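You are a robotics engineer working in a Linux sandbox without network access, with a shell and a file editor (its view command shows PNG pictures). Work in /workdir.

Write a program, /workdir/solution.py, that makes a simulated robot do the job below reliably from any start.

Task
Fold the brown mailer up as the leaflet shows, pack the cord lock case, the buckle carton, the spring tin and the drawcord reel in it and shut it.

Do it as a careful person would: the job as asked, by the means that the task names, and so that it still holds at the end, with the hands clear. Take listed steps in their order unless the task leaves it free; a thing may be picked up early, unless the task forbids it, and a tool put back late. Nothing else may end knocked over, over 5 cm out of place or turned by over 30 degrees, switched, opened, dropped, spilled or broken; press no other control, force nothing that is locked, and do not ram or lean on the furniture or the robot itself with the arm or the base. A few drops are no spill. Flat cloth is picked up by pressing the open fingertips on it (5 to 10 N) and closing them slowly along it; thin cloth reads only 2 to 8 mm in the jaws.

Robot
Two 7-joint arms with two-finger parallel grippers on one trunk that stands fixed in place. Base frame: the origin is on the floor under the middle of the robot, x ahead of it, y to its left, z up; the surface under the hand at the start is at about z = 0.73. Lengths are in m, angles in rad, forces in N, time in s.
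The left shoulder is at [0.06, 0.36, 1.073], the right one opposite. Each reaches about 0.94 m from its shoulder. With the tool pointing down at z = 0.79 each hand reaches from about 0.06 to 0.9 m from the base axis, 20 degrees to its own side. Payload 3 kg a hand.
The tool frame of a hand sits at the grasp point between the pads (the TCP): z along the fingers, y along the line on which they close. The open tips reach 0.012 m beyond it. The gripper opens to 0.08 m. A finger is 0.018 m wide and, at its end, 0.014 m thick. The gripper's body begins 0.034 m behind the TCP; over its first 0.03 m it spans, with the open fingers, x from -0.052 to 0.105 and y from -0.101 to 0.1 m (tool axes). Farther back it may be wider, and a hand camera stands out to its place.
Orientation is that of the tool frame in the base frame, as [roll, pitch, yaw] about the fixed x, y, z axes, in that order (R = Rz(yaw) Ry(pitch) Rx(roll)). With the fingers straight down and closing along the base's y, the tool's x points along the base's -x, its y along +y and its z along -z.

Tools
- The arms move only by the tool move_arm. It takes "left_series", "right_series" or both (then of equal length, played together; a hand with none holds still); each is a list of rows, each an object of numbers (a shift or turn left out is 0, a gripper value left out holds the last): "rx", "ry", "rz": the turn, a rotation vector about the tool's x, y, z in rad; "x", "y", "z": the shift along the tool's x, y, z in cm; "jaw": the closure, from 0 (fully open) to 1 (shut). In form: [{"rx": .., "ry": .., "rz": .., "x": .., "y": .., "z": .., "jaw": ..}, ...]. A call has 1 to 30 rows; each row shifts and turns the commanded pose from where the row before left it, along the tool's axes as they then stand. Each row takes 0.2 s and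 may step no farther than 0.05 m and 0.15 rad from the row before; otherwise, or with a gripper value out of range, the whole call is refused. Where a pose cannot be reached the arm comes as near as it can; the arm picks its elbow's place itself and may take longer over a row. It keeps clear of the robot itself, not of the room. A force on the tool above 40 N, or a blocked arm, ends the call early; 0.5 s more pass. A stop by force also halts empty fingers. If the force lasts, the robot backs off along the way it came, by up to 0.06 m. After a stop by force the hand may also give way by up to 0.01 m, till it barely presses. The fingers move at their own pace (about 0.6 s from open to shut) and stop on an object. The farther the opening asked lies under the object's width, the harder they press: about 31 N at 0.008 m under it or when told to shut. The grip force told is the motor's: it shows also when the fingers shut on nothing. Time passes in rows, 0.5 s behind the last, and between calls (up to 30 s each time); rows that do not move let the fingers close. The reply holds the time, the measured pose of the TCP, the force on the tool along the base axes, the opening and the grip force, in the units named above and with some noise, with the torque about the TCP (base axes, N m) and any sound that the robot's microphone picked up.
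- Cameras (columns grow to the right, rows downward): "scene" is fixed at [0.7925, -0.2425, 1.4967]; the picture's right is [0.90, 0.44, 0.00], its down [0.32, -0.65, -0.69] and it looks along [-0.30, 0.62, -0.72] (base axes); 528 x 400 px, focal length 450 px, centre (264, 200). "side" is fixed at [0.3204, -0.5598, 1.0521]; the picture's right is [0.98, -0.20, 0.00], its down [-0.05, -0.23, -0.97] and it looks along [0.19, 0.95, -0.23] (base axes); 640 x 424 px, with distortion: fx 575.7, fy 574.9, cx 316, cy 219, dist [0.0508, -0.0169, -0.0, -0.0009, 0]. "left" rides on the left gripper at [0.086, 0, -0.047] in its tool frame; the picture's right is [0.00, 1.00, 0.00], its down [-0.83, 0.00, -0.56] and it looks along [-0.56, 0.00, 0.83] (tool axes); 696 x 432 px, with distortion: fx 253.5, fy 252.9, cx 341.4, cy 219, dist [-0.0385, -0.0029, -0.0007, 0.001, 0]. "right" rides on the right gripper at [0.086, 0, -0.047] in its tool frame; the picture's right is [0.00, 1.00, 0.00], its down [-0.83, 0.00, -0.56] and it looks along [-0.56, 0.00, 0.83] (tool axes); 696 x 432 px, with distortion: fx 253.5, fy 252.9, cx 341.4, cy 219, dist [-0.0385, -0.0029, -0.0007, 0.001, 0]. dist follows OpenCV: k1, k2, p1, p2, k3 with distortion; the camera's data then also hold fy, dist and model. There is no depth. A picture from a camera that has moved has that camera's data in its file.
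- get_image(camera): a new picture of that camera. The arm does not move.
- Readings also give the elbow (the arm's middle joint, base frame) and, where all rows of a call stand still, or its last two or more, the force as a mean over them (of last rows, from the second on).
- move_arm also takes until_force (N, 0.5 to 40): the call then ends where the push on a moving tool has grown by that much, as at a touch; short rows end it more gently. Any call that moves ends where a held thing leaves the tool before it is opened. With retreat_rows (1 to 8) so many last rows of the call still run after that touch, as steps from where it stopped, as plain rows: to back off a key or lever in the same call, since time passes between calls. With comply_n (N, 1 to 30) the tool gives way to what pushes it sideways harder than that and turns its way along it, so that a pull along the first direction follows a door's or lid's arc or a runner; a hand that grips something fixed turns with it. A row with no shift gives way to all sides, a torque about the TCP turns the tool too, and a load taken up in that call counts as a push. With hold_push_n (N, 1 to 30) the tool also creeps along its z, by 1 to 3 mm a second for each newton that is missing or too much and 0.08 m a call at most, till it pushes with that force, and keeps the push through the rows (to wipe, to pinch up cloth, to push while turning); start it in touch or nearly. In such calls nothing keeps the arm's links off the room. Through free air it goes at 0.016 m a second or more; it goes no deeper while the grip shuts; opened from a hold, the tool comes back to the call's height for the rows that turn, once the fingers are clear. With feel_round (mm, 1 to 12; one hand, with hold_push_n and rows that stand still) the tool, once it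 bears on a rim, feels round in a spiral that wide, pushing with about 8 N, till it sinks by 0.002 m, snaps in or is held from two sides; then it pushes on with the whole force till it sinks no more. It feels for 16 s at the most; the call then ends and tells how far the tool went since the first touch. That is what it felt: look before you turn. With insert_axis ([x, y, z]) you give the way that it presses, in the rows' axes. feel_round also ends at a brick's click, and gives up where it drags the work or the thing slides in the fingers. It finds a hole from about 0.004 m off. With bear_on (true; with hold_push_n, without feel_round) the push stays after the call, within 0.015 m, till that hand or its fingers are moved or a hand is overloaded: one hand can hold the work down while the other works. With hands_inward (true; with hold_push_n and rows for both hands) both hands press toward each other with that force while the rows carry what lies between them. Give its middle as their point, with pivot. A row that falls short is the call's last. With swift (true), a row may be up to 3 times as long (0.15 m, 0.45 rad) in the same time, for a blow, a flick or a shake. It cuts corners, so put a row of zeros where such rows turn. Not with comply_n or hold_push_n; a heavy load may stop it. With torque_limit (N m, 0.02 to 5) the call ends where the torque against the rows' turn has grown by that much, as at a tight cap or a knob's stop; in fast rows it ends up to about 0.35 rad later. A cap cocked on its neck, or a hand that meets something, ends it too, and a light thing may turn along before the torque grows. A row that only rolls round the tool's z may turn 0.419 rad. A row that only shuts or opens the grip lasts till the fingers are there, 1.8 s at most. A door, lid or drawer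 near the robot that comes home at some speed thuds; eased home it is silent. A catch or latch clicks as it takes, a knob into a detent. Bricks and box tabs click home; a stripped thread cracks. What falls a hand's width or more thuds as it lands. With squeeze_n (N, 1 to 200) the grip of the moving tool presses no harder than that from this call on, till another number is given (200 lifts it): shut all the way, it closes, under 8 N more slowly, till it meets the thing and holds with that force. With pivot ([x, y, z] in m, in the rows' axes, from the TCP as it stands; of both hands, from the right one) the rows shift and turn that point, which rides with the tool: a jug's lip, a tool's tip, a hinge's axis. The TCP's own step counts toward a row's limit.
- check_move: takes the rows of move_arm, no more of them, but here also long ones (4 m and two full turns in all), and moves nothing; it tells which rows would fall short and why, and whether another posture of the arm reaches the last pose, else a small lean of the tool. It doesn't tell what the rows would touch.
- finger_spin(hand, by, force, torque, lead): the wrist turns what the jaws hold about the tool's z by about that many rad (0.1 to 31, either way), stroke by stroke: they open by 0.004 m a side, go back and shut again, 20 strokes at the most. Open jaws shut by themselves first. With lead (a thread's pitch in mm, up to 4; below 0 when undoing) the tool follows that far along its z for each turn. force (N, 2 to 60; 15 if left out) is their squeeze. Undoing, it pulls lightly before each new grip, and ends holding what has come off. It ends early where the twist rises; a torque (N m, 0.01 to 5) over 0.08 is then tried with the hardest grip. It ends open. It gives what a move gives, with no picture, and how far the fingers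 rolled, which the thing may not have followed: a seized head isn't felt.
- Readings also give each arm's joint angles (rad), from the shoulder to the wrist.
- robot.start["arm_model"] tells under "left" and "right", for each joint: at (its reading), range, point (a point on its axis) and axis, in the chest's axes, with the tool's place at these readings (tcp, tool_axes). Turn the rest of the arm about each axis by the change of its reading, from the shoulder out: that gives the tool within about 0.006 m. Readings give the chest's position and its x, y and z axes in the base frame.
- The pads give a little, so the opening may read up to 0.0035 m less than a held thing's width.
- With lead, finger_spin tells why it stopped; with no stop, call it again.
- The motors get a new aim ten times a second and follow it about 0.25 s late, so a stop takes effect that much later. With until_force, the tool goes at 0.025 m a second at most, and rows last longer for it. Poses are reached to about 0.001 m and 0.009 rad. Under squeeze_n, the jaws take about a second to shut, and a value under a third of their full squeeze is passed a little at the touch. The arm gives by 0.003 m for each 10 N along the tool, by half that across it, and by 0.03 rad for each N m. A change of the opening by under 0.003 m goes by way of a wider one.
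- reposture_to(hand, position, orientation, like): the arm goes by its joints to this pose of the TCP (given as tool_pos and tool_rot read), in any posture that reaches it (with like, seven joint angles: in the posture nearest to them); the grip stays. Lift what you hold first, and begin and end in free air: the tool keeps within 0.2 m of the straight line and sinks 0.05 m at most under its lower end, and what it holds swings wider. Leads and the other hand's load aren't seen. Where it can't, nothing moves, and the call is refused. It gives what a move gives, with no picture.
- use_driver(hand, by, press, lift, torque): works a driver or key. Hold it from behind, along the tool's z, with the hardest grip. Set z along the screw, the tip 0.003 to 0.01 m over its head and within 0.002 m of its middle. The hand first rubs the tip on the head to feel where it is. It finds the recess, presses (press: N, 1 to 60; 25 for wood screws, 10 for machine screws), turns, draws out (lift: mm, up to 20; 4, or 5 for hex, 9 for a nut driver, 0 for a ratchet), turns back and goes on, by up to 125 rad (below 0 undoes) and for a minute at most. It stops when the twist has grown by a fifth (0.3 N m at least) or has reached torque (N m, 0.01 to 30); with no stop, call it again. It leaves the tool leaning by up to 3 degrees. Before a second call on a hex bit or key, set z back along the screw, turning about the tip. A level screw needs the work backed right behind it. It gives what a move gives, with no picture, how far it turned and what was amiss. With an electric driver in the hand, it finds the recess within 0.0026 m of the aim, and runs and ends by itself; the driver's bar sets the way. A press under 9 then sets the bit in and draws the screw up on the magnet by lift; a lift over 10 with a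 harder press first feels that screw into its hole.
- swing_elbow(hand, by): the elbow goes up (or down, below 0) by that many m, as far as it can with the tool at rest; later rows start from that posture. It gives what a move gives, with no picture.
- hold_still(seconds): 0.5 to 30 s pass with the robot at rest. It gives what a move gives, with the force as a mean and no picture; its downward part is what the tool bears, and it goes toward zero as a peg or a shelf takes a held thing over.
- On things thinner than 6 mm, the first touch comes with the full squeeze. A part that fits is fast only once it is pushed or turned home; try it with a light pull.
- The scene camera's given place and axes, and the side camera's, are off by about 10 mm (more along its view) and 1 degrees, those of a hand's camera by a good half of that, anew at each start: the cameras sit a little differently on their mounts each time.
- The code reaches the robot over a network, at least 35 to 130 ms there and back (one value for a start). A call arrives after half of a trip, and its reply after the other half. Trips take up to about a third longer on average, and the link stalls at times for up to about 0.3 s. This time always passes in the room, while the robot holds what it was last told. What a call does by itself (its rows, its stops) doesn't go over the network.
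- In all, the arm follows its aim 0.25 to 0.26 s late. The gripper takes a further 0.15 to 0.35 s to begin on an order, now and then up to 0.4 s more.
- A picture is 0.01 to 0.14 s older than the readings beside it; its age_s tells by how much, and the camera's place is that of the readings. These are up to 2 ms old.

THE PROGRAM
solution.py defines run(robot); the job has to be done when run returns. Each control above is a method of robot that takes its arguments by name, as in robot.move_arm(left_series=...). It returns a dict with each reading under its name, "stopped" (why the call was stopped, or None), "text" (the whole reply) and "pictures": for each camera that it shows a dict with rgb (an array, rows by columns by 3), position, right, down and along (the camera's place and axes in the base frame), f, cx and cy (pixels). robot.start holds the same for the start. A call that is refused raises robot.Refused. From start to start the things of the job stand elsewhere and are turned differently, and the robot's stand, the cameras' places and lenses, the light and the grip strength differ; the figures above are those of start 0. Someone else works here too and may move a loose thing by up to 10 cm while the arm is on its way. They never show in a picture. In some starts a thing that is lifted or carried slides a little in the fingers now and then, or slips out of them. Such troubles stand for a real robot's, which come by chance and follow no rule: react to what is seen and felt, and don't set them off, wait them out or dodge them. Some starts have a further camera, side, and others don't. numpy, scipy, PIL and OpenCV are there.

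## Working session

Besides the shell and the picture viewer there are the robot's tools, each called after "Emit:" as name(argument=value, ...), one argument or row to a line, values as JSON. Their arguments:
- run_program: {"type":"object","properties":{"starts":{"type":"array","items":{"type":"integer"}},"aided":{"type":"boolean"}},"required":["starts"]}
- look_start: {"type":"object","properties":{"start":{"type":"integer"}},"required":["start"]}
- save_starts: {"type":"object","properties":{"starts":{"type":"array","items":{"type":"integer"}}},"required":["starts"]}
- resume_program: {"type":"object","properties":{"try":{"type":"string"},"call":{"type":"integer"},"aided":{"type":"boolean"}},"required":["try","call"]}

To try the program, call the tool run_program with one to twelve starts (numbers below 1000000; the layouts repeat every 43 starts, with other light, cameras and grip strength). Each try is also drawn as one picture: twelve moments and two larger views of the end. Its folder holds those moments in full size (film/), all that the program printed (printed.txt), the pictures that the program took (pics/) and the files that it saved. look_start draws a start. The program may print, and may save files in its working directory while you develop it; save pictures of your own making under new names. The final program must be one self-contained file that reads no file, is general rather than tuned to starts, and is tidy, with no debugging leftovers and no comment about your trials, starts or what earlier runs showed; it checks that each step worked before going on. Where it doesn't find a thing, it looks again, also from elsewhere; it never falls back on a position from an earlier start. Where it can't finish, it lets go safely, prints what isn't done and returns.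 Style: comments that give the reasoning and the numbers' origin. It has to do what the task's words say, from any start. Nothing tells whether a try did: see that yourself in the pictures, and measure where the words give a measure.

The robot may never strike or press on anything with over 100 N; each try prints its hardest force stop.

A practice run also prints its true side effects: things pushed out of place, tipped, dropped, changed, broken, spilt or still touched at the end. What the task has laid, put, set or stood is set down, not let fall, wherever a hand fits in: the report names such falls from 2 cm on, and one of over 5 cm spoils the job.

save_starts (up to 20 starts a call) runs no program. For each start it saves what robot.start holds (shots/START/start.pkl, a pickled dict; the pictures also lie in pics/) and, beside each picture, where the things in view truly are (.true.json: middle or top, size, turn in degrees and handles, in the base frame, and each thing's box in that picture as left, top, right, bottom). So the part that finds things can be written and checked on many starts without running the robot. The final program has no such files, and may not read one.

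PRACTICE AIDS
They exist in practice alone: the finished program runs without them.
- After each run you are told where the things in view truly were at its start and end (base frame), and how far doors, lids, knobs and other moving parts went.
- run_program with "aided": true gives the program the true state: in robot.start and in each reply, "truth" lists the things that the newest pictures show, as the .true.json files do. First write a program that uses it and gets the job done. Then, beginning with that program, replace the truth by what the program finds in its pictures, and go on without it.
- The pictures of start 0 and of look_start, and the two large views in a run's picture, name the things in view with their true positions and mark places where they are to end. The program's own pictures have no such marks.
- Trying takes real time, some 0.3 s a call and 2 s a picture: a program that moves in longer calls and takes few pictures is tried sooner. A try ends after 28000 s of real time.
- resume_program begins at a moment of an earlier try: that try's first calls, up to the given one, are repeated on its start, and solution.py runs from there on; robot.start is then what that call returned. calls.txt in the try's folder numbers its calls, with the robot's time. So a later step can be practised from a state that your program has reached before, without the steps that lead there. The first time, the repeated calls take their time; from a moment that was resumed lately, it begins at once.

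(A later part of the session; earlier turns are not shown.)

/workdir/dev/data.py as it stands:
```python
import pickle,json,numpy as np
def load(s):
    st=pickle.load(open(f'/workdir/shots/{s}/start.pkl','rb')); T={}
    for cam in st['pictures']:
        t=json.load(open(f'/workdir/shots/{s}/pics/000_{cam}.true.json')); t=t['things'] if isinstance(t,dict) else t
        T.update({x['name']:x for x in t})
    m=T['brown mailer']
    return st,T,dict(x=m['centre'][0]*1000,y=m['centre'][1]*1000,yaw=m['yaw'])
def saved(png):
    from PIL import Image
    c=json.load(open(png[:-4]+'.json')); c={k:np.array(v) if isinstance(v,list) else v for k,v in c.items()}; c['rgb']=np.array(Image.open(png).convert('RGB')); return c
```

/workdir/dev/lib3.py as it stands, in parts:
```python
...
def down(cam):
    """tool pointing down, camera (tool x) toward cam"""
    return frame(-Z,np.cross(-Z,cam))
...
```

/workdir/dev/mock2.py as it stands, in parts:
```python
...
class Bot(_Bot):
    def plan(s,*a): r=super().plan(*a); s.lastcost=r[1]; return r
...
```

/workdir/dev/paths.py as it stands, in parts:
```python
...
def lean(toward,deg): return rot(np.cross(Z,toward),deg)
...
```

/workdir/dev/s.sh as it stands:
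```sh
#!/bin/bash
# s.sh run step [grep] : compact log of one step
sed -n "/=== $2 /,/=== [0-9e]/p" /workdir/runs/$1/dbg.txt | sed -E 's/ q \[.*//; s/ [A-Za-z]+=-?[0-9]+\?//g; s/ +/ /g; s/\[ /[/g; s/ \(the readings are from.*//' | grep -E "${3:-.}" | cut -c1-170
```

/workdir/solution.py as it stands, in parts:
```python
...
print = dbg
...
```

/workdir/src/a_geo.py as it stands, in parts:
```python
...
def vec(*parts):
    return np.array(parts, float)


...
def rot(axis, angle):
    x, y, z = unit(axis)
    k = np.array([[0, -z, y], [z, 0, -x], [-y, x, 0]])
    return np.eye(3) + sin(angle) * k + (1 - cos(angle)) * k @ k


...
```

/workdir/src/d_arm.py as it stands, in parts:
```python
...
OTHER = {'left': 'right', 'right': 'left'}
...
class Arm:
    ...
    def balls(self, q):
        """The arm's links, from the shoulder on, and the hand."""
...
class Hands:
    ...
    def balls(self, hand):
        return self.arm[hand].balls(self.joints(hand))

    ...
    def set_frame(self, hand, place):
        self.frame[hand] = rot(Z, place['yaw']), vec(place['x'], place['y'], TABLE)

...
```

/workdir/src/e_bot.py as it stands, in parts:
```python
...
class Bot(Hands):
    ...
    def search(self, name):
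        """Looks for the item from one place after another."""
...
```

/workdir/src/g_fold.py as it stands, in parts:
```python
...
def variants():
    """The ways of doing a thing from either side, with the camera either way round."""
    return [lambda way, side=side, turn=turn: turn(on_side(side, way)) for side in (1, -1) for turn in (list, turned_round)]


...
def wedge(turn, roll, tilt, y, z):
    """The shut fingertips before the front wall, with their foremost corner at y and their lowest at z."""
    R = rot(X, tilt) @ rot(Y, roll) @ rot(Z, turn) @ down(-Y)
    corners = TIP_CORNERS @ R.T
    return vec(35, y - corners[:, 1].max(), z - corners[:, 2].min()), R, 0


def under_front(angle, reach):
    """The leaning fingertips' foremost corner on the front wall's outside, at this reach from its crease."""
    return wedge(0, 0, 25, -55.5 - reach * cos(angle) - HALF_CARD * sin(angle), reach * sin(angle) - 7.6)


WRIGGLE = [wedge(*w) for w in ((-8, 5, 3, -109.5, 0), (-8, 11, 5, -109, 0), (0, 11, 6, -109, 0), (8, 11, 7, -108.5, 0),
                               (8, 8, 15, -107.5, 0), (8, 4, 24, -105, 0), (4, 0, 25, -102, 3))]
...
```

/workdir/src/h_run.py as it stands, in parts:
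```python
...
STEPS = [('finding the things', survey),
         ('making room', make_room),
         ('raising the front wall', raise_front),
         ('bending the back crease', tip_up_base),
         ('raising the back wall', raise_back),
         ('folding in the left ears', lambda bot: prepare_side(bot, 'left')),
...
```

```bash
cd /workdir/dev; cat > x_c4.py <<'E'
def raise_front(bot):
    push = [under_front(14, 68)] + [under_front(a, 42) for a in range(22, 108, 5)]
    work = [wedge(-8, 0, 2, -124, 20), *WRIGGLE, push[8], push[-1], under_front(30, 85)]
    np.set_printoptions(precision=2); out=[]
    for hand in OTHER: bot.set_frame(hand,bot.state)
    opts=sorted([(*bot.plan(hand,v(work)),hand,i,v) for hand in OTHER for i,v in enumerate(variants())],key=lambda o:o[1])
    for q,c,hand,i,v in opts:
        if c>17: continue
        sw=bot.arm[hand].balls(q)
        for x,y in ((35,40),(35,90),(35,150),(35,200),(70,150),(0,150),(-40,150)):
            for aw in (0,45,90,135,180):
                for tilt,cam in((25,1),(25,-1),(38,-1)):
                    away=rot(Z,aw)@X; hold=[(vec(x, y, z), lean(away, tilt) @ down(cam * away), 78) for z in (50, 23, 14)]
                    c2=bot.plan(OTHER[hand],v(hold),None,sw)[1]; out.append((round(c+c2+abs(x-35)/14,1),hand,i,round(c,1),x,y,aw,tilt,cam))
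    for y in (40,90,150,200): print('  ',*sorted(o for o in out if o[5]==y)[0])
STEPS[2]=('front',raise_front); STEPS[1]=('n',lambda b:0)
E
(LAST=2 X=x_c4.py python3 mock2.py 8 20 >/tmp/a.txt & LAST=2 X=x_c4.py python3 mock2.py 5 27 > /tmp/b.txt; wait; cat /tmp/a.txt /tmp/b.txt); LAST=2 python3 mock2.py -v 8 | cut -c1-220; for r in ../runs/0[67]*_start{8,51,94}; do echo $r; sed -n '/=== 2 /,/=== 3/p' $r/dbg.txt | grep -E "swing|STOP|NOTE|^[a-z]" | cut -c1-120; done 2>/dev/null
```

```text
   42.6 right 3 0.5 35 40 45 25 1
   43.0 right 1 1.0 35 90 180 25 1
   61.1 right 3 0.5 35 150 0 25 1
   65.2 right 3 0.5 35 200 0 25 1
8 X420/490 Y78 sim 18 cpu 10 []  
   12.1 right 3 0.5 35 40 45 38 -1
   12.9 right 3 0.5 35 90 45 38 -1
   11.7 right 1 0.7 35 150 180 25 -1
   12.2 right 1 0.7 35 200 180 25 -1
20 X403/490 Y128 sim 18 cpu 12 []  
   5.5 left 1 3.4 35 40 45 38 -1
   4.1 left 1 3.4 35 90 45 38 -1
   4.0 left 1 3.4 35 150 0 38 -1
   4.6 left 1 3.4 35 200 0 25 -1
5 X379/490 Y134 sim 18 cpu 18 []  
   17.2 left 2 16.1 35 40 90 25 1
   16.4 left 2 16.1 35 90 45 25 1
   16.4 left 2 16.1 35 150 90 25 1
   16.5 left 2 16.1 35 200 0 25 -1
27 X353/488 Y84 sim 18 cpu 15 []  
0 finding the things sim 18 cpu 1.9 cost 3.9 gap 106 room 15 slack 0.12 jump 0.00
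1 making room sim 0 cpu 0.0 cost 0.0 gap 999 room 999 slack 9.00 jump 0.00
      swing raise_front left 36 n11 slack 0.55@ 1 3 q6 0.51 jump 0.34 own 143@5 room 105@5 gap 199@ 1 12 29 [ 0.6 -0.  -0.1  2.5 -0.   0.7 -1.5] [ 0.4  0.5  0.   2.3  1.   0.5 -2.5]
      swing raise_front right 39 n19 slack 0.86@ 5 5 q6 0.29 jump 0.27 own 56@14 room 266@16 gap -3@ 0 35 9 [ 0.6  0.4  0.6  2.  -0.3  0.8 -1.2] [ 1.1  0.7  0.2  1.9 -0.9  0.7 -0.9]
      ('raise_front', 1461, 'arm') (-3, (9, 35), array([ 0.3,  0.5,  0.1,  2.3,  1. ,  0.5, -2.5]), array([ 0.6,  0.4,  0.6,  2. , -0.3,  0.8, -1.2]))
      ('raise_front', 1465, 'arm') (11, (17, 37), array([ 0.3,  0.5,  0.1,  2.3,  1. ,  0.5, -2.5]), array([ 1. ,  0.7,  0.1,  1.9, -0.8,  0.7, -0.9]))
      ('raise_front', 1467, 'arm') (11, (17, 37), array([ 0.3,  0.5,  0.1,  2.3,  1. ,  0.5, -2.5]), array([ 1. ,  0.7,  0.1,  1.9, -0.8,  0.7, -0.9]))
      ('raise_front', 1468, 'arm') (2, (8, 35), array([ 0.3,  0.5,  0.1,  2.3,  1. ,  0.5, -2.5]), array([ 0.8,  0.4,  0.5,  2. , -0.2,  0.8, -1.4]))
      ('park', 1007, 'arm') (-3, (8, 35), array([ 0.3,  0.5,  0.1,  2.3,  1. ,  0.5, -2.5]), array([ 0.8,  0.3,  0.4,  2.1, -0.2,  0.9, -1.2]))
2 raising the front wall sim 55 cpu 6.4 cost 39.4 gap -3 room 100 slack 0.11 jump 0.26
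8 X420/490 Y78 sim 73 cpu 8 []   2:c39g-3
../runs/060_start8
[15]    swing l cost 31.0 [ 0.1  0.   0.2  2.5 -0.   0.7  1.5] 
[24]    swing r cost 36.1 [ 0.9  0.6  0.4  1.7 -0.2  0.9 -1.5] 
[37]    swing r cost 4.3 [-0.1 -0.8  0.   2.2  0.   1.8 -0.1] 
../runs/073_start8
[15]    swing l cost 36.5 [ 0.6 -0.  -0.1  2.5 -0.   0.7 -1.5] 
[24]    swing r cost 47.2 [ 0.6  0.4  0.6  2.  -0.3  0.8 -1.2] 
[39]    swing r cost 4.3 [-0.1 -0.8  0.   2.2  0.   1.8 -0.1] 
../runs/066_start51
[15]    swing l cost 36.2 [ 0.6 -0.  -0.1  2.5 -0.   0.7 -1.5] 
[24]    swing r cost 46.8 [ 0.6  0.4  0.6  2.  -0.3  0.8 -1.2] 
[39]    swing r cost 4.3 [-0.1 -0.8  0.   2.2  0.   1.8 -0.1] 
../runs/0[67]*_start94
```

```bash
cd /workdir; grep -E "LOOK|===|^[a-z]|STOP" runs/075_start133/dbg.txt | sed -n '1,48p' | cut -c1-150; echo; dev/s.sh 075_start113 16 "LOOK|^[a-z]|shut_lid"
```

```text
[0] === 0 finding the things t=0 real 0
[14] LOOK  0.00 err(-0.6,0.2) -0.1 
[14] === 1 making room t=24 real 23
[25] === 2 raising the front wall t=41 real 30
[27] LOOK r 0.84 err(-0.7,-0.2) -0.0 
[35] LOOK l 0.99 err(-0.8,1.2) -0.2 
[47] LOOK l 0.96 err(-1.3,0.8) -0.5 F54(-4)
[50] === 3 bending the back crease t=92 real 72
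[52] LOOK r 0.98 err(-1.8,-0.7) -0.4 
[60] LOOK r 0.97 err(-1.5,0.1) -0.3 F59(+1)
[63] LOOK l 0.96 err(-1.1,0.6) -0.3 
[68] LOOK r 0.97 err(0.3,0.8) -0.4 
[80] LOOK r 1.00 err(0.0,-2.3) -0.2 F118(+50) R19(+1) B19(+1) L1(-3)
bending the back crease: the front stands at 118 degrees
[85] LOOK lr 0.76 err(-0.4,-2.1) -0.3 F118(+50) R20(+2) B20(+2) L1(-3)
[85] === 4 raising the back wall t=156 real 118
[87] LOOK r 0.84 err(-0.9,-1.3) -0.1 F126(+59) L2(-3)
[93] LOOK l 1.00 err(0.7,1.0) -0.2 F126(+59)
[102] LOOK r 0.70 err(-0.3,1.2) -0.1 F126(+59) B76(-1) L5(+2)
[102] === 5 folding in the left ears t=200 real 144
[108] LOOK r 0.60 err(-0.3,1.3) -0.2 F126(+59) L6(+3)
[116] LOOK l 0.54 err(-0.0,-1.0) 0.0 F126(+59)
folding in the left ears: the mailer does not look as it should
[122] LOOK lr 0.99 err(0.6,1.1) -0.1 F68(+1) R-0(-0) B77(-0) L3(+1)
[124] LOOK r 1.00 err(0.9,-0.7) -0.0 
[131] LOOK l 0.96 err(-0.5,0.9) -0.5 
[139] LOOK l 0.99 err(-1.2,1.5) -0.3 lbe88(+13)
[141] LOOK l 0.99 err(-0.6,0.7) -0.2 
[148] LOOK l 0.99 err(0.1,0.5) -0.4 lfe69(+2)
[150] LOOK l 1.00 err(-0.7,1.6) -0.2 lfe73(+6)
[159] LOOK l 0.98 err(-0.4,2.4) 0.6 F65(-7) lfe73(+6) lO47(+1)
[159] === 6 folding in the right ears t=307 real 227
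[161] LOOK l 0.98 err(-0.1,3.3) -0.0 F64(-8) lfe73(+6)
[170] LOOK r 0.98 err(-0.4,1.6) -0.0 F66(-5) lfe73(+6)
[173] STOP stopped in row 7 (right hand): the force on the tool passed its limit at 40 N (the readings are from after the stop); the commanded pose is
[180] LOOK r 0.97 err(0.4,0.3) -0.4 F65(-6) lfe73(+6) rbe5(-0)
folding in the right ears: the right back ear stands at 5 degrees
[187] LOOK lr 0.99 err(0.1,1.5) -0.3 F66(-6) R0(+0) B77(+1) L1(-1) lfe73(+6) lO46(+1) rbe4(-1)
[189] LOOK l 0.96 err(-0.3,3.3) -0.5 F64(-8) lfe73(+6)
[196] LOOK r 1.00 err(0.1,1.8) -0.3 F66(-6) lfe73(+6)
[204] LOOK r 0.98 err(-0.2,0.2) -0.3 F65(-6) lfe73(+6) rbe111(+37)
[206] LOOK r 0.98 err(-0.1,0.8) -0.4 F66(-6) lfe73(+6)
[213] LOOK r 1.00 err(-0.5,0.6) -0.0 L3(-3) lfe73(+6) rfe71(+3)
[215] LOOK r 1.00 err(0.6,1.5) -0.2 lfe73(+6) rfe73(+5)
[224] LOOK r 1.00 err(0.2,0.7) 0.1 F66(-5) lfe73(+6) rfe73(+5) rO47(+2)
[224] === 7 rolling in the right wall t=442 real 330
[226] LOOK r 1.00 err(-0.1,1.4) 0.1 F65(-5) lfe73(+6) rfe73(+5)
[240] LOOK l 0.99 err(-0.1,1.8) 0.3 rbe73(-16) rfe73(-16) rP85(+5) rI95(+7)

[400] LOOK r 0.86 err(-0.2,1.6) -0.1 rP88(+7) rI92(-6)
[407] LOOK r 0.95 err(0.1,1.7) 0.0 rP88(+6) rI92(-6)
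[412] shut_lid:2093 r [0 -55 72] e [-0. -0.1 0.2] F [-0.5 0.4 1. ] w 50.1 | L=96 lbe=90 F=88 lW=94 lO=90 lfe=90 lP=89 lI=91 rfe=90 T=83 M(-0,-2,1) y-0 t0
[414] shut_lid:2095 r [0 -55 247] e [1.9 -1.2 -1.9] F [0.2 0.1 -0.5] w 49.8 | B=85 L=96 lbe=90 F=88 lW=94 lO=90 lfe=90 lP=89 lI=91 T=83 M(-0,-2,1) y-0 t0
[416] shut_lid:2097 l [-160 -1 247] e [0.4 -0.3 0.1] F [0.6 0.2 -0.4] w 79.4 | L=96 lbe=89 rP=82 F=88 lW=94 lO=90 lfe=90 lP=89 lI=91 T=83 M(-1,-3,1) y-1 t0
[420] LOOK lr 0.95 err(0.4,1.2) 0.1 B85(-0) L127(+31) rP88(+6) rI92(-6) T90(+7)
shutting the lid: the lid has not stayed shut
[424] LOOK lr 0.96 err(0.3,1.3) 0.2 B85(-0) L129(+34) rP88(+6) rI92(-6) T86(+3)
[426] LOOK l 0.99 err(1.6,0.8) -0.0 L129(+34) rP88(+6) rI92(-6) T86(+3)
[431] LOOK r 0.89 err(-0.9,1.4) -0.1 L129(+34) rP88(+6) rI92(-6) lP88(-7) lI92(+6) T86(+3)
[433] shut_lid:2093 r [0 -55 72] e [0.5 -0.6 0.5] F [0.3 0.7 0.5] w 49.8 | L=96 lbe=90 F=88 lW=94 lO=90 lfe=90 lP=95 lI=86 rfe=90 T=83 M(1,-1,1) y0 t0
[435] shut_lid:2095 r [0 -55 200] e [-1. -1.9 -0.9] F [0.2 -0.5 0.3] w 49.8 | B=85 L=96 lbe=90 F=88 lW=94 lO=90 lfe=90 lP=95 lI=86 T=83 M(1,-1,1) y0 t0
[437] shut_lid:2097 l [-160 -1 200] e [-0.2 -0.3 -0.7] F [-1.1 -0. -0.1] w 80.4 | L=96 lbe=89 rP=82 F=88 lW=94 lO=90 lfe=90 lP=94 lI=86 T=83 M(-3,-1,1) y0 t0
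[441] LOOK lr 0.97 err(1.1,0.9) 0.2 B85(+0) L106(+10) rP88(+6) rI92(-6) lP88(-6) lI92(+6) T90(+7)
shutting the lid: the lid has not stayed shut
[445] LOOK lr 0.95 err(1.0,1.0) 0.2 B85(+0) L120(+24) rP88(+6) rI92(-6) lP88(-6) lI92(+6) T90(+7)
[447] LOOK l 1.00 err(1.9,0.7) 0.0 L120(+24) rP88(+6) rI92(-6) lP88(-6) lI92(+6) T90(+7)
[452] LOOK r 0.95 err(-0.1,0.9) -0.0 L120(+24) rP88(+6) rI92(-6) lP88(-7) lI92(+7) T90(+7)
[454] shut_lid:2093 r [0 -55 72] e [-0.4 -0.6 -0. ] F [-1. 0.4 0.3] w 50.2 | L=96 lbe=90 F=88 lW=94 lO=90 lfe=90 lP=95 lI=85 rfe=90 T=83 M(0,-1,1) y0 t0
[456] shut_lid:2095 r [0 -55 200] e [1. -0.6 -0.9] F [0. -0.2 -0.3] w 50.1 | B=85 L=96 lbe=90 F=88 lW=94 lO=90 lfe=90 lP=95 lI=85 T=83 M(0,-1,1) y0 t0
[458] shut_lid:2097 l [-160 -1 200] e [1.2 0.5 0. ] F [-0.5 0.1 0.3] w 80.0 | L=96 lbe=89 rP=82 F=88 lW=94 lO=90 lfe=90 lP=95 lI=85 T=83 M(-7,-2,1) y-0 t0
[462] LOOK lr 0.96 err(0.4,0.7) -0.1 B85(+0) L95(-1) rP88(+6) rI92(-6) lP88(-7) lI92(+7) T90(+7)
```

```bash
cd /workdir; cat src/b_see.py; cat dev/relook.py dev/c2.py
```

```text
# ---------------------------------------------------------------- seeing

CORNERS, EDGE_POINTS = panel_points(), panel_points(spacing=5)
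PANEL_ENDS = np.cumsum([len(corners) for corners in CORNERS.values()])[:-1]


def sample(image, uv):
    uv = np.asarray(uv, np.float32)
    return cv2.remap(image, uv[..., 0], uv[..., 1], cv2.INTER_LINEAR, borderValue=0)


def blur(image, sigma):
    return cv2.GaussianBlur(image, (0, 0), sigma)


class Shot:
    """A hand camera's picture, freed of distortion, with its colours told against the table's."""

    def __init__(self, picture, mount, casts, hiding):
        # mount: the camera's offset from its given place (3 shifts, 3 turns); calibration updates it.
        # casts: the colour cast as each of this camera's pictures told it; this one's is added.
        self.mount = mount
        self.place = np.array(picture['position']) * 1000
        self.axes = np.column_stack([picture[k] for k in ('right', 'down', 'along')])
        self.f = vec(picture['f'], picture.get('fy', picture['f']))
        self.centre = vec(picture['cx'], picture['cy'])
        K = np.array([[self.f[0], 0, self.centre[0]], [0, self.f[1], self.centre[1]], [0, 0, 1]])
        rgb = cv2.undistort(np.float32(picture['rgb']), K, np.array(picture.get('dist', np.zeros(5)), float))
        self.known = np.float32(rgb.sum(2) > 0)
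        for centre, radius in hiding:
            self.hide(centre, radius)
        # Log colour ratios are the same in sun and shade. Most of a picture is grey table or wall, so its 35th
        # percentile of yellowness is the colour cast. The median outvotes pictures filled by something else.
        red, green, blue = np.moveaxis(np.log(blur(rgb, 0.7) + 4), 2, 0)
        self.light = (red + green + blue) / 3
        yellow, rosy = (red + green) / 2 - blue, red - green
        cast = np.percentile(yellow[self.known > 0], 35)
        casts.append((cast, np.median(rosy[np.abs(yellow - cast) < 0.05])))
        self.yellow, self.rosy = np.array([yellow, rosy]) - np.median(casts, axis=0)[:, None, None]
        # The card is 0.30 yellower than the table and 0.16 rosier; red and orange things are far rosier.
        self.brown = np.float32(np.clip((self.yellow - 0.05) / 0.2, 0, 1) * (self.rosy < 0.42))
        self.votes = cv2.resize((2 * self.brown - 1) * self.known, None, fx=0.5, fy=0.5, interpolation=cv2.INTER_AREA)

    def local(self, points):
        turn = Rotation.from_rotvec(np.radians(self.mount[3:])).as_matrix()
        return ((points - self.place) @ self.axes - self.mount[:3]) @ turn

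    def pixels(self, points):
        q = self.local(points)
        return self.centre + self.f * q[..., :2] / np.maximum(q[..., 2:], 10)

    def hide(self, centre, radius):
        """Marks what a ball of the robot covers as unknown."""
        q = self.local(centre)
        if q[2] > radius / 2:
            across = unit(np.cross(q, X))
            angles = np.arange(0, 360, 30)[:, None]
            rim = q + radius * (cos(angles) * across + sin(angles) * np.cross(unit(q), across))
            uv = self.centre + self.f * rim[:, :2] / np.maximum(rim[:, 2:], 5)
            cv2.fillConvexPoly(self.known, cv2.convexHull(np.int32(uv)), 0)

    def from_above(self, image, xs, ys, height=0.0):
        """The image laid on a level grid (rows x, columns y), and where on it anything was seen."""
        grid = np.stack(np.broadcast_arrays(xs[:, None], ys, TABLE + height), 2)
        uv = self.pixels(grid)
        return sample(image, uv), (sample(self.known, uv) > 0.99) & (self.local(grid)[..., 2] > 10)

    def silhouette(self, corners, scale):
        """The mailer's silhouette, from its corners in the base frame, at `scale` times the picture's size."""
        mask = np.zeros([int(n * scale) for n in self.known.shape], np.uint8)
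        uv = np.int32(np.round(16 * ((self.pixels(corners) + 0.5) * scale - 0.5)))
        for panel in np.split(uv, PANEL_ENDS):
            for face in np.split(panel, 2):
                cv2.fillPoly(mask, [face], 1, shift=4)
        return mask

    def on_mailer(self, state, xs, ys, height, margin=7):
        """Where on a level grid the picture shows the mailer, or lies within margin / 2 pixels of it."""
        mask = cv2.dilate(self.silhouette(in_room(CORNERS, state), 1), np.ones((margin, margin)))
        return self.from_above(np.float32(mask), xs, ys, height)[0] > 0.1

    def edge_gaps(self, state, reach):
        """For the model's edge points on its silhouette: which they are, their outward normals,
        how many pixels farther out the brown ends, and whether a clean edge was there at all."""
        drawn = np.float32(self.silhouette(in_room(CORNERS, state), 3))
        drawn = blur(cv2.resize(drawn, self.known.shape[::-1], interpolation=cv2.INTER_AREA), 1.0)
        uv = self.pixels(in_room(EDGE_POINTS, state))[None]
        normals = -np.column_stack([sample(cv2.Sobel(drawn, -1, *d), uv)[0] for d in ((1, 0), (0, 1))]) / 8
        slope = np.linalg.norm(normals, axis=1)
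        which = np.flatnonzero((slope > 0.25) & (sample(drawn, uv)[0] < 0.8))
        if not len(which):
            return which, np.zeros((0, 2)), np.zeros(0), np.zeros(0, bool)
        normals = normals[which] / slope[which, None]
        lines = uv[0, which, None] + np.arange(-reach, reach + 0.5)[:, None] * normals[:, None]
        model, seen = sample(drawn, lines), sample(self.brown, lines)
        usable = (sample(self.known, lines).min(1) > 0.99) & (model[:, 0] > 0.9) & (model[:, -1] < 0.1)
        inside, outside = seen[:, :1], seen[:, -1:]
        # The area under a step tells where the step is, whatever the blur.
        gaps = ((seen - outside) / np.maximum(inside - outside, 0.1) - model).sum(1)
        clean = (inside[:, 0] > 0.7) & (outside[:, 0] < 0.35)
        return which[usable], normals[usable], gaps[usable], clean[usable]


def overlap(shots, state):
    """Brown pixels inside the model's silhouette, less those that aren't brown."""
    corners = in_room(CORNERS, state)
    return sum(float(shot.votes[shot.silhouette(corners, 0.5) > 0].sum()) for shot in shots)


def rough_fit(shots, state, steps, halvings):
    """Climbs to the best overlap, one value at a time; steps gives each value's first step."""
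    best = overlap(shots, state)
    for level in range(halvings):
        climbing = True
        while climbing:
            climbing = False
            for key, step in steps.items():
                for change in (step / 2 ** level, -step / 2 ** level):
                    trial = {**state, key: state.get(key, 0) + change}
                    score = overlap(shots, trial)
                    if score > best + 1:
                        state, best, climbing = trial, score, True
                        break
    return state, best


def fine_fit(shots, state, spread, mounts=()):
    """Least squares on the silhouette's edges. spread: how far each free value may lie from the given one.

    The given camera mounts are fitted along with it. Returns the state and the share of the outline that fits.
    """
    keys, first, state = list(spread), dict(state), dict(state)
    # A hand camera sits some 6 mm and 0.6 degrees off its given place. The last unknown, in pixels,
    # is how much all brown edges seem to stand out.
    weight = 1 / np.r_[list(spread.values()), np.tile([6, 6, 6, 0.6, 0.6, 0.6], len(mounts)), 0.5]
    swell, share = 0.0, 0.0
    for reach in (9, 7, 5, 4, 4, 4):
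        found = [shot.edge_gaps(state, reach) for shot in shots]

        def outward(trial):
            points = in_room(EDGE_POINTS, trial)
            return np.concatenate([(shot.pixels(points[which]) * normals).sum(1)
                                   for shot, (which, normals, _, _) in zip(shots, found)])

        now = outward(state)
        if len(now) < 30:
            return state, 0.0
        columns = [(outward({**state, key: state.get(key, 0) + 0.1}) - now) / 0.1 for key in keys]
        for mount in mounts:
            for i in range(6):
                mount[i] += 0.1
                columns.append((outward(state) - now) / 0.1)
                mount[i] -= 0.1
        gaps, clean = (np.concatenate([f[i] for f in found]) for i in (2, 3))
        gaps = gaps - swell
        share = float(np.mean(clean & (np.abs(gaps) < 1.5)))
        trust = clean / np.sqrt(1 + (gaps / (reach / 4)) ** 2)
        off = np.r_[[state.get(key, 0) - first.get(key, 0) for key in keys], np.ravel(mounts), swell]
        J = np.vstack([np.column_stack(columns + [np.ones(len(now))]) * trust[:, None], np.diag(weight)])
        change = np.linalg.lstsq(J, np.r_[gaps * trust, -off * weight], rcond=None)[0]
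        for key, d in zip(keys, change):
            state[key] = state.get(key, 0) + float(d)
        for i, mount in enumerate(mounts):
            mount += change[len(keys) + 6 * i:][:6]
        swell += change[-1]
    return state, share


def find_blank(shots):
    """The flat blank's rough pose: the largest brown patch on the table, tried in every turn."""
    xs, ys = np.arange(50, 1000, 5.0), np.arange(-500, 800, 5.0)
    views = [shot.from_above(shot.brown, xs, ys) for shot in shots]
    brown = sum(view * seen for view, seen in views) / np.maximum(1, sum(seen * 1 for _, seen in views))
    count, _, stats, middles = cv2.connectedComponentsWithStats(np.uint8(brown > 0.5))
    if count < 2:
        return None
    column, row = middles[1 + np.argmax(stats[1:, cv2.CC_STAT_AREA])]
    # The blank's centre of area lies 54 mm from the base's middle, toward the lid.
    starts = [{'x': xs[0] + 5 * row + 54 * sin(yaw), 'y': ys[0] + 5 * column - 54 * cos(yaw), 'yaw': yaw}
              for yaw in range(-180, 180, 10)]
    starts.sort(key=lambda state: -overlap(shots, state))
    fits = [rough_fit(shots, state, {'x': 24, 'y': 24, 'yaw': 8}, 4) for state in starts[:4]]
    return max(fits, key=lambda fit: fit[1])[0]
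"""replays logged looks with the current fit: relook.py runs..."""
import glob,pickle,sys,os,re
os.environ['OMP_NUM_THREADS']=os.environ['OPENBLAS_NUM_THREADS']='1'
from data import saved
exec(''.join(open(f).read() for f in sorted(glob.glob('/workdir/src/[a-e]_*.py'))))
cv2.setNumThreads(1)
def looks(run):
    L=pickle.load(open(f'{run}/log.pkl','rb')); s=L['model']; b=Bot.__new__(Bot); b.arm={h:Arm(s['arm_model'][h],s['chest position'],s['chest axes']) for h in OTHER}; b.mount=L['mount']
    P=sorted(f for f in glob.glob(f'{run}/pics/*.png') if '/000_' not in f and f.endswith(('left.png','right.png')))[-len(L['taken']):]
    for t,f in zip(L['taken'],P): t['file']=f
    #off=int(open(f'{run}/calls.txt').read().strip().split('\n')[-1].split()[0])-int([l for l in open(f'{run}/dbg.txt') if '=== end' in l][-1].split(']')[0][1:])
    for k in L['looks']:
        T=[t for t in L['taken'] if k['n']-k['count']<t['n']<=k['n']]
        def shots(T=T):
            out=[]
            for t in T:
                b.reply=t['reply']; out.append(b.shot(t['hand'],saved(t['file'])))
            return out
        m=[v for i,v in L['marks'].items() if v['n']<=k['n']][-1]
        yield k,shots,T[-1]['true'],[n for n in k['prior'] if n in PANELS and n not in m.get('settled',())]
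if __name__=='__main__':
  for run in sys.argv[1:]:
    for k,shots,t,loose in looks(run):
        if not k['doubt'] or not t: continue
        st,share=fit_mailer(shots(),k['prior'],loose,k['doubt'])
        bad=lambda s:[f"{n}{s.get(n,0):.0f}/{t.get(n,0):.0f}" for n in k['doubt'] if abs(s.get(n,0)-t.get(n,0))>(12 if 'ear' not in n else 25) and 'wall top' not in n]+[f'{np.hypot(s["x"]-t["x"],s["y"]-t["y"]):.0f}mm']*int(np.hypot(s["x"]-t["x"],s["y"]-t["y"])>3.5)
        if bad(st) or bad(k['got']) or share<0.7: print(os.path.basename(run),k['n'],f'{share:.2f}','new',bad(st),'old',bad(k['got']),flush=True)
from relook import *
from PIL import Image
run,n=sys.argv[1],int(sys.argv[2])
for k,shots,t,loose in looks('/workdir/runs/'+run):
    if k['n']!=n: continue
    s=shots()[0]; print(k['prior'],k['got'],t and {a:round(b,1) for a,b in t.items() if abs(b)>1})
    for st in (k['prior'],t):
        w,nn,g,c=s.edge_gaps(st,4); print(len(w),c.mean(),np.percentile(g,[10,50,90]))
    print(fine_fit([s],k['prior'],{'x':12,'y':12,'yaw':4,'front':5}))
    im=np.stack([s.brown*255,s.brown*255*s.known,255*(1-s.known)*.6],2).astype(np.uint8)
    m=s.silhouette(in_room(CORNERS,t or k['prior']),1); im[cv2.morphologyEx(m,cv2.MORPH_GRADIENT,np.ones((2,2)))>0]=(0,255,0)
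    y=np.clip(s.yellow*400+80,0,255).astype(np.uint8)
    Image.fromarray(np.hstack([im,np.stack([y]*3,2)])).save('/tmp/c2.png')
```

```bash
cd /workdir; dev/s.sh 075_start133 6 | sed -n '5,20p'; for r in runs/07[45]*; do for s in 5 6; do dev/s.sh $(basename $r) $s "fold_back_ear" | head -2 | sed -E 's/.* e (\[[^]]*\]) F (\[[^]]*\]).*/\2/' | tr '\n' ' '; done; echo; done | head -24
```

```text
[163] pinch:1491 l [-74 93 154] e [-1. 0.5 -0.3] F [0.2 0.2 1. ] w 59.5 | B=72 L=5 lbe=75 lO=45 M(0,-3,2) y0 t0
[164] pinch:1492 l [-74 93 154] e [-1. 0.2 0. ] F [-0.3 -1.6 0.5] w 2.8 | B=72 L=6 lbe=75 lO=45 M(-1,-3,2) y0 t0
[165] hold_lid:1657 l [-74 93 150] e [-0.8 1. 3.7] F [-0.5 -1.3 9.1] w 2.8 | B=71 L=7 lbe=75 lO=45 M(-1,-3,2) y0 t1
[166] hold_lid:1658 l [-74 77 153] e [-2.9 4.1 1.4] F [-2.1 8.5 3.1] w 3.2 | B=71 L=8 lbe=75 lO=45 M(3,-8,2) y3 t0
[167] release:1016 r [116 97 209] e [-1.8 0.9 -0.8] F [0.3 0.1 0.5] w 50.2 | B=71 L=10 lbe=75 lO=45 lfe=67 M(1,-15,2) y0 t0
[168] swing:878 r [116 100 299] e [2. -0.5 -1.1] F [0.4 1. 0.8] w 50.2 | B=71 L=10 lbe=75 lO=45 lfe=67 M(1,-12,2) y0 t0
[169] swing r cost 3.6 [2.1 0.4 -1.7 2.2 0.5 1. -1.5] 
[170] LOOK r 0.98 err(-0.4,1.6) -0.0 F66(-5) lfe73(+6)
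[171] approach:998 r [182 46 70] e [-1.4 0.7 0.6] F [0.6 0.4 0.3] w 44.4 | L=10 lbe=75 M(0,-2,2) y0 t0
[172] fold_back_ear:1691 r [137 46 40] e [5.4 2.7 3.3] F [12.2 4. 5.6] w 45.1 | rbe=-13 L=12 lbe=75 M(-10,-7,2) y-1 t0
[173] STOP stopped in row 7 (right hand): the force on the tool passed its limit at 40 N
[174] after_stop:743 l [-74 77 153] e [-1.6 1.4 3.1] F [-1.8 1.1 9.7] w 2.8 | rbe=6 L=7 lbe=75 M(-2,-7,2) y-1 t0
[175] after_stop:744 r [97 6 40] e [2.3 -0.6 0.9] F [-0.1 -0.5 0.2] w 25.6 | B=75 rbe=6 L=7 M(-3,3,2) y-1 t0
[175] fold_back_ear:1691 r [97 6 40] e [2.3 -0.6 0.9] F [-0.1 -0.5 0.2] w 25.6 | B=75 rbe=6 L=7 M(-3,3,2) y-1 t0
[176] fold_back_ear:1691 r [207 49 60] e [0.6 -0.8 0.6] F [-0.1 0.4 0. ] w 79.9 | rbe=5 L=7 lbe=75 M(-3,3,2) y-1 t0
[177] fold_back_ear:1691 r [112 25 42] e [1.4 0.4 0.9] F [-0.4 0.9 -0.2] w 79.9 | B=74 rbe=5 L=7 M(-2,3,2) y0 t0
[-0.3 -0.7 -0.1] [-0.4 0.8 0.1] [0. 0.6 -0.7] [1.6 -0. 0.7] 

[1. 0.9 -0.3] [-1.7 0.1 0.4] [13.4 2. -0.4] [0.6 1. -0.3] 
[0.5 -0.7 0.3] [-1.9 0.7 0.6] [0. 0.2 1. ] [1.2 0.7 0.3] 
[0.7 0.3 0.2] [0. 1.4 0.3] [-0.4 0.1 0.1] [0.5 -0. -0.4] 
[0.1 0.5 0. ] [-1.8 0.9 0.5] [-0.6 -0.3 0.3] [0.2 0.3 0.9] 
[-1. 0.5 0. ] [-0.6 -0.9 -0.6] [-0.2 0.6 0.3] [0.5 0.5 0.1] 
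[-1. -0. -0.2] [-1.6 0.7 0.2] [-0.6 -0.2 -0.1] [2.2 0.5 -1.2] 
[0.5 0.2 -1.2] [-1.4 0.1 0.9] [1. 0.6 -0.6] [1. 0.1 0.7] 
[-0.8 0.4 0.9] [-0.6 1. 0.7] [-0.4 -0.3 0.4] [0.8 1.4 -0.3] 
[1.1 -0.6 0. ] [-0.6 1.1 0.1] [13.3 1.3 -0.6] [0.8 0.1 0. ] 
[0.3 0.1 0.7] [-0.6 1.4 0.4] [14.2 0.7 -0.5] [2.7 -5.2 6. ] 
[0.2 -0.7 0.5] [-0.5 0.5 0.1] [0. 0.5 -0.3] [0.9 1.2 0.7] 
[-0.1 0.4 -0.6] [-1.3 1.3 0.4] [-0.6 0. 0.1] [1. -0.2 1. ] 
[-0.3 -0.2 -0.6] [-0.7 1.3 -0.7] [0.4 0.5 -1. ] [0.8 1.2 -1.2] 
[-0.4 -0.5 0.2] [-0.9 0.5 0.9] [-0.4 -0.8 0.7] [1.8 -0.5 -0.1] 
[0.2 -0.2 0.7] [-2.7 0.7 1.3] [12.8 1. -0.6] [0.2 -0.9 0.2] 
[-0.4 -1. 0.6] [-1.2 -0.2 -0.4] [-0.2 0.7 0.1] [1. -0.1 0. ] 
[0.9 0. -0.2] [-1. 0.5 1. ] [0.3 0.8 -0.3] [1.7 0.8 -0.4] 
[-0.3 0.1 0.1] [-1. -0.2 0.2] [0.4 -0.4 -0.3] [1.2 0.9 -0.6] 
[-0.6 0.4 0.5] [-1.7 0.9 0.9] [-0.8 0.3 0.3] [1.4 0.2 -0.7] 
[0.1 0.6 0.5] [-1.1 1.2 0.8] [0.4 0.6 0.1] [0.9 1.1 -1.1] 
[-0.1 0.7 -0.7] [-1.5 -0.5 0.4] [12.2 4. 5.6] [-0.1 -0.5 0.2] 
[0.1 0.5 0. ] [-1. 1.6 -0.2] [-0.5 -0.3 -0.3] [1.3 0.4 0.1] 
```

```bash
cd /workdir; for r in runs/07[45]*; do for s in 5 6; do dev/s.sh $(basename $r) $s "hold_lid|fold_back_ear|release|approach" | awk '/hold_lid/{h=$0; r=""} /release/{r="REL"} /approach/{a=$0} /fold_back_ear/{print r, h " ## " a " ## " $0; exit}' | python3 -c "
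import sys,re
for l in sys.stdin:
    p=l.split('##'); g=lambda s,k:(re.search(r' '+k+r'=(-?\d+)',s) or [0,'-'])[1]
    print(l[:3]=='REL' and 'R' or ' ','B',g(p[0],'B'),'L',g(p[0],'L'),re.search(r'M\(.*\) y\S+',p[0])[0],'| L',g(p[1],'L'),'Fx',re.search(r'F \[(\S+)',p[2])[1],end='   ||  ')
"; done; echo; done
```

```text
  B 81 L - M(-2,1,2) y0 | L - Fx -0.3   ||  R B 72 L 7 M(4,-8,2) y4 | L 7 Fx 0.   ||  

  B 82 L - M(-2,1,2) y0 | L - Fx 1.   ||  R B 73 L 7 M(5,-7,2) y3 | L 8 Fx 13.4   ||  
  B 80 L 3 M(0,0,2) y0 | L 3 Fx 0.5   ||    B 78 L 5 M(2,-1,2) y-0 | L 4 Fx 0.   ||  
  B 82 L - M(-2,2,2) y0 | L - Fx 0.7   ||  R B 73 L 6 M(5,-7,2) y3 | L 7 Fx -0.4   ||  
  B 80 L 3 M(0,1,2) y0 | L 3 Fx 0.1   ||    B 78 L 5 M(1,-1,2) y1 | L 4 Fx -0.6   ||  
  B 79 L 3 M(-3,0,2) y0 | L 3 Fx -1.   ||  R B 73 L 7 M(5,-5,2) y4 | L 9 Fx -0.2   ||  
  B 81 L - M(-2,2,2) y0 | L - Fx -1.   ||    B 78 L 4 M(1,-0,2) y1 | L 4 Fx -0.6   ||  
  B 80 L 3 M(1,1,2) y0 | L - Fx 0.5   ||  R B 71 L 8 M(5,-8,2) y4 | L 10 Fx 1.   ||  
  B 78 L 4 M(-0,-1,2) y0 | L 4 Fx -0.8   ||  R B 73 L 6 M(2,-7,2) y4 | L 10 Fx -0.4   ||  
  B 80 L - M(-1,2,2) y0 | L - Fx 1.1   ||  R B 74 L 6 M(3,-4,2) y3 | L 8 Fx 13.3   ||  
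  B 80 L 3 M(0,2,2) y0 | L 3 Fx 0.3   ||  R B 71 L 9 M(4,-8,2) y4 | L 11 Fx 14.2   ||  
  B 79 L 3 M(-2,-1,2) y0 | L 3 Fx 0.2   ||  R B 74 L 6 M(1,-6,2) y2 | L 8 Fx 0.   ||  
  B 79 L 3 M(-2,0,2) y0 | L 3 Fx -0.1   ||    B 78 L 5 M(1,-1,2) y-0 | L 4 Fx -0.6   ||  
  B 79 L 4 M(-1,-2,2) y0 | L 3 Fx -0.3   ||  R B 72 L 8 M(6,-7,2) y4 | L 8 Fx 0.4   ||  
  B 81 L - M(-3,2,2) y0 | L - Fx -0.4   ||    B 78 L 4 M(-1,-1,2) y-0 | L 4 Fx -0.4   ||  
  B 81 L - M(-2,1,2) y0 | L - Fx 0.2   ||  R B 71 L 8 M(6,-8,2) y4 | L 10 Fx 12.8   ||  
  B 81 L - M(-2,2,2) y0 | L - Fx -0.4   ||  R B 72 L 7 M(5,-8,2) y3 | L 8 Fx -0.2   ||  
  B 80 L 3 M(-2,1,2) y0 | L - Fx 0.9   ||    B 78 L 4 M(1,-0,2) y-0 | L 4 Fx 0.3   ||  
  B 78 L 5 M(-1,-1,2) y0 | L 5 Fx -0.3   ||    B 78 L 5 M(2,-1,2) y0 | L 4 Fx 0.4   ||  
  B 80 L - M(-2,1,2) y0 | L - Fx -0.6   ||    B 78 L 5 M(2,-1,2) y1 | L 5 Fx -0.8   ||  
  B 80 L - M(-1,2,2) y0 | L - Fx 0.1   ||    B 77 L 5 M(2,-1,2) y-0 | L 5 Fx 0.4   ||  
  B 80 L 3 M(-1,1,2) y0 | L - Fx -0.1   ||  R B 71 L 8 M(3,-8,2) y3 | L 10 Fx 12.2   ||  
  B 78 L 5 M(1,-1,2) y0 | L 4 Fx 0.1   ||  R B 70 L 9 M(5,-9,2) y4 | L 11 Fx -0.5   ||  
```

```bash
cd /workdir; dev/s.sh 075_start126 2 | grep -B3 -A3 STOP | cut -c1-130;  dev/s.sh 075_start132 2 | grep -B2 -A2 STOP | cut -c1-130; dev/s.sh 075_start125 11 | sed -E 's/\|.* M/M/' | cut -c1-130 | head -30
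```

```text
[30] raise_front:1457 r [-35 40 14] e [-0.9 0.8 3.6] F [-1.7 2. 6.4] w 79.4 | M(-1,-0,1) y-1 t0
[31] press:764 r [-35 40 9] e [-0.8 0.7 8.5] F [-1.7 7.1 17.8] w 79.4 | M(-0,-1,1) y-1 t0
[32] press:764 r [-35 40 6] e [-0.9 0.3 11.5] F [-0.5 10.6 26.4] w 80.0 | M(-0,-1,1) y-1 t0
[33] STOP stopped in row 1 (right hand): the force on the tool passed its limit at 40 N
[34] after_stop:744 r [-35 39 6] e [-0.3 -0.2 11.6] F [0.1 8.9 28.8] w 80.1 | M(0,-3,1) y0 t0
[34] raise_front:1460 r [-35 39 6] e [-0.3 -0.2 11.6] F [0.1 8.9 28.8] w 80.1 | M(0,-3,1) y0 t0
[35] swing l cost 1.0 [0.5 0.1 -0.1 2.3 0. 0.7 -1.7] 
[31] press:764 r [35 40 9] e [-0.5 0.1 8.6] F [-2.4 5.3 14.5] w 79.7 | M(-1,-0,1) y1 t0
[32] press:764 r [35 40 6] e [-0.3 -0.3 11.8] F [-3.3 7.4 21.8] w 79.7 | M(-1,-1,1) y1 t0
[33] STOP stopped in row 1 (right hand): the force on the tool passed its limit at 40 N
[34] after_stop:744 r [35 39 6] e [0.5 -1.3 12. ] F [-3.9 6.1 21.4] w 79.7 | M(-0,-3,1) y1 t0
[34] raise_front:1460 r [35 39 6] e [0.5 -1.3 12. ] F [-3.9 6.1 21.4] w 79.7 | M(-0,-3,1) y1 t0
[288] === 11 packing the buckle carton t=539 real 400
[289] swing l cost 6.3 [-0.1 -0.6 -0.4 2.7 -0.2 1. 1.3] 
[290] pick:1188 l [-389 -105 130] e [0.3 0. -0.5] F [0.7 -0.6 0.2] w 77.6 M(1,-1,1) y0 t0
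[291] SPOT buckle carton (379,529) err(-1.3,0.9) 1 score 0.26
[292] pick:1201 l [-391 -106 53] e [0.9 0.6 -1. ] F [1.1 0. 0. ] w 77.6 M(1,-1,1) y0 t0
[293] STOP stopped in row 4 (left hand): the force on the tool passed its limit at 40 N
[293] pick:1202 l [-390 -107 33] e [0. 0. 0.] F [-0. 0.8 0.8] w 77.6 M(1,-1,1) y0 t0
packing the buckle carton: stopped in row 4 (left hand): the force on the tool passed its limit at 40 N
[294] release:1016 l [-390 -107 108] e [-1.5 0.2 2.3] F [-0.3 0.2 0.2] w 77.6 M(1,-1,1) y0 t0
[295] let_go:1033 l [-390 -107 300] e [0.3 2.6 -0.1] F [0.2 1.2 -0.2] w 77.6 M(1,-1,1) y0 t0
[296] swing l cost 0.7 [0.1 -0.3 -0.1 2.5 -0. 1. -1.5] 
[297] swing r cost 0.2 [0.6 -0.1 0. 2.2 0. 1. -1. ] 
[299] LOOK lr 1.00 err(-0.5,1.3) -0.6 B84(-0) L4(+0) rP88(+6) rI92(-5)
[300] swing r cost 0.2 [-0.1 -1. 0. 2.8 0. 1.4 -0.1] 
[301] swing l cost 5.9 [-1.5 -1. 1. 2.7 0.8 1.3 0.5] 
[302] pick:1188 l [-391 -107 130] e [1.7 -1.5 1.8] F [-0.5 -0.4 -0.1] w 77.6 M(1,-1,1) y1 t0
[303] SPOT buckle carton (320,544) err(-1.8,0.6) 1 score 0.28
[304] swing:878 l [-391 -107 300] e [0.5 0. -1.1] F [-0.1 0.3 1.3] w 77.6 M(1,-1,1) y1 t0
[305] swing l cost 18.2 [-0.6 -0.7 0. 2.8 0. 1. 1. ] 
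[306] pick:1188 l [-405 -166 130] e [-1.1 -0.3 2.4] F [0.4 0.8 0.1] w 77.6 M(1,-1,1) y1 t0
[307] SPOT buckle carton (320,544) err(-1.6,0.9) 1 score 0.28
[308] pick:1201 l [-406 -166 53] e [-1.4 1. 1.8] F [-0.5 0.4 0.5] w 77.6 M(1,-1,1) y1 t0
[309] pick:1202 l [-406 -166 23] e [-1.4 0.6 0.5] F [0.5 -0.8 -0.2] w 77.6 M(1,-1,1) y1 t0
[310] pick:1203 l [-406 -166 23] e [-1.3 0.5 0.5] F [-0.6 -0.4 0.1] w 59.9 M(1,-1,1) y1 t0
[311] pick:1206 l [-384 -166 57] e [-0.1 1. -1.2] F [0.2 -0.3 0.3] w 59.9 M(1,-1,1) y1 t0
[312] put_in:1311 l [23 -23 78] e [-0.5 -0.5 1.5] F [-0.5 -0. 0.1] w 59.9 M(1,-1,1) y1 t0
[313] put_in:1313 l [23 -23 30] e [-0.5 -0.8 0.3] F [-0.1 0.1 0.2] w 59.9 M(1,-1,1) y1 t0
[314] put_in:1315 l [23 -23 30] e [-0.3 -0.6 0.1] F [0. -0.4 0.9] w 68.1 M(1,-1,1) y1 t0
[315] pack:1370 l [-5 -23 30] e [0.1 0.9 1.4] F [0.4 0.3 0.3] w 0.0 M(1,-1,1) y1 t0
[316] pack:1372 l [-5 -30 300] e [-1.3 2.5 0.3] F [-1.3 1.3 0.4] w 0.0 M(1,-1,1) y1 t0
```

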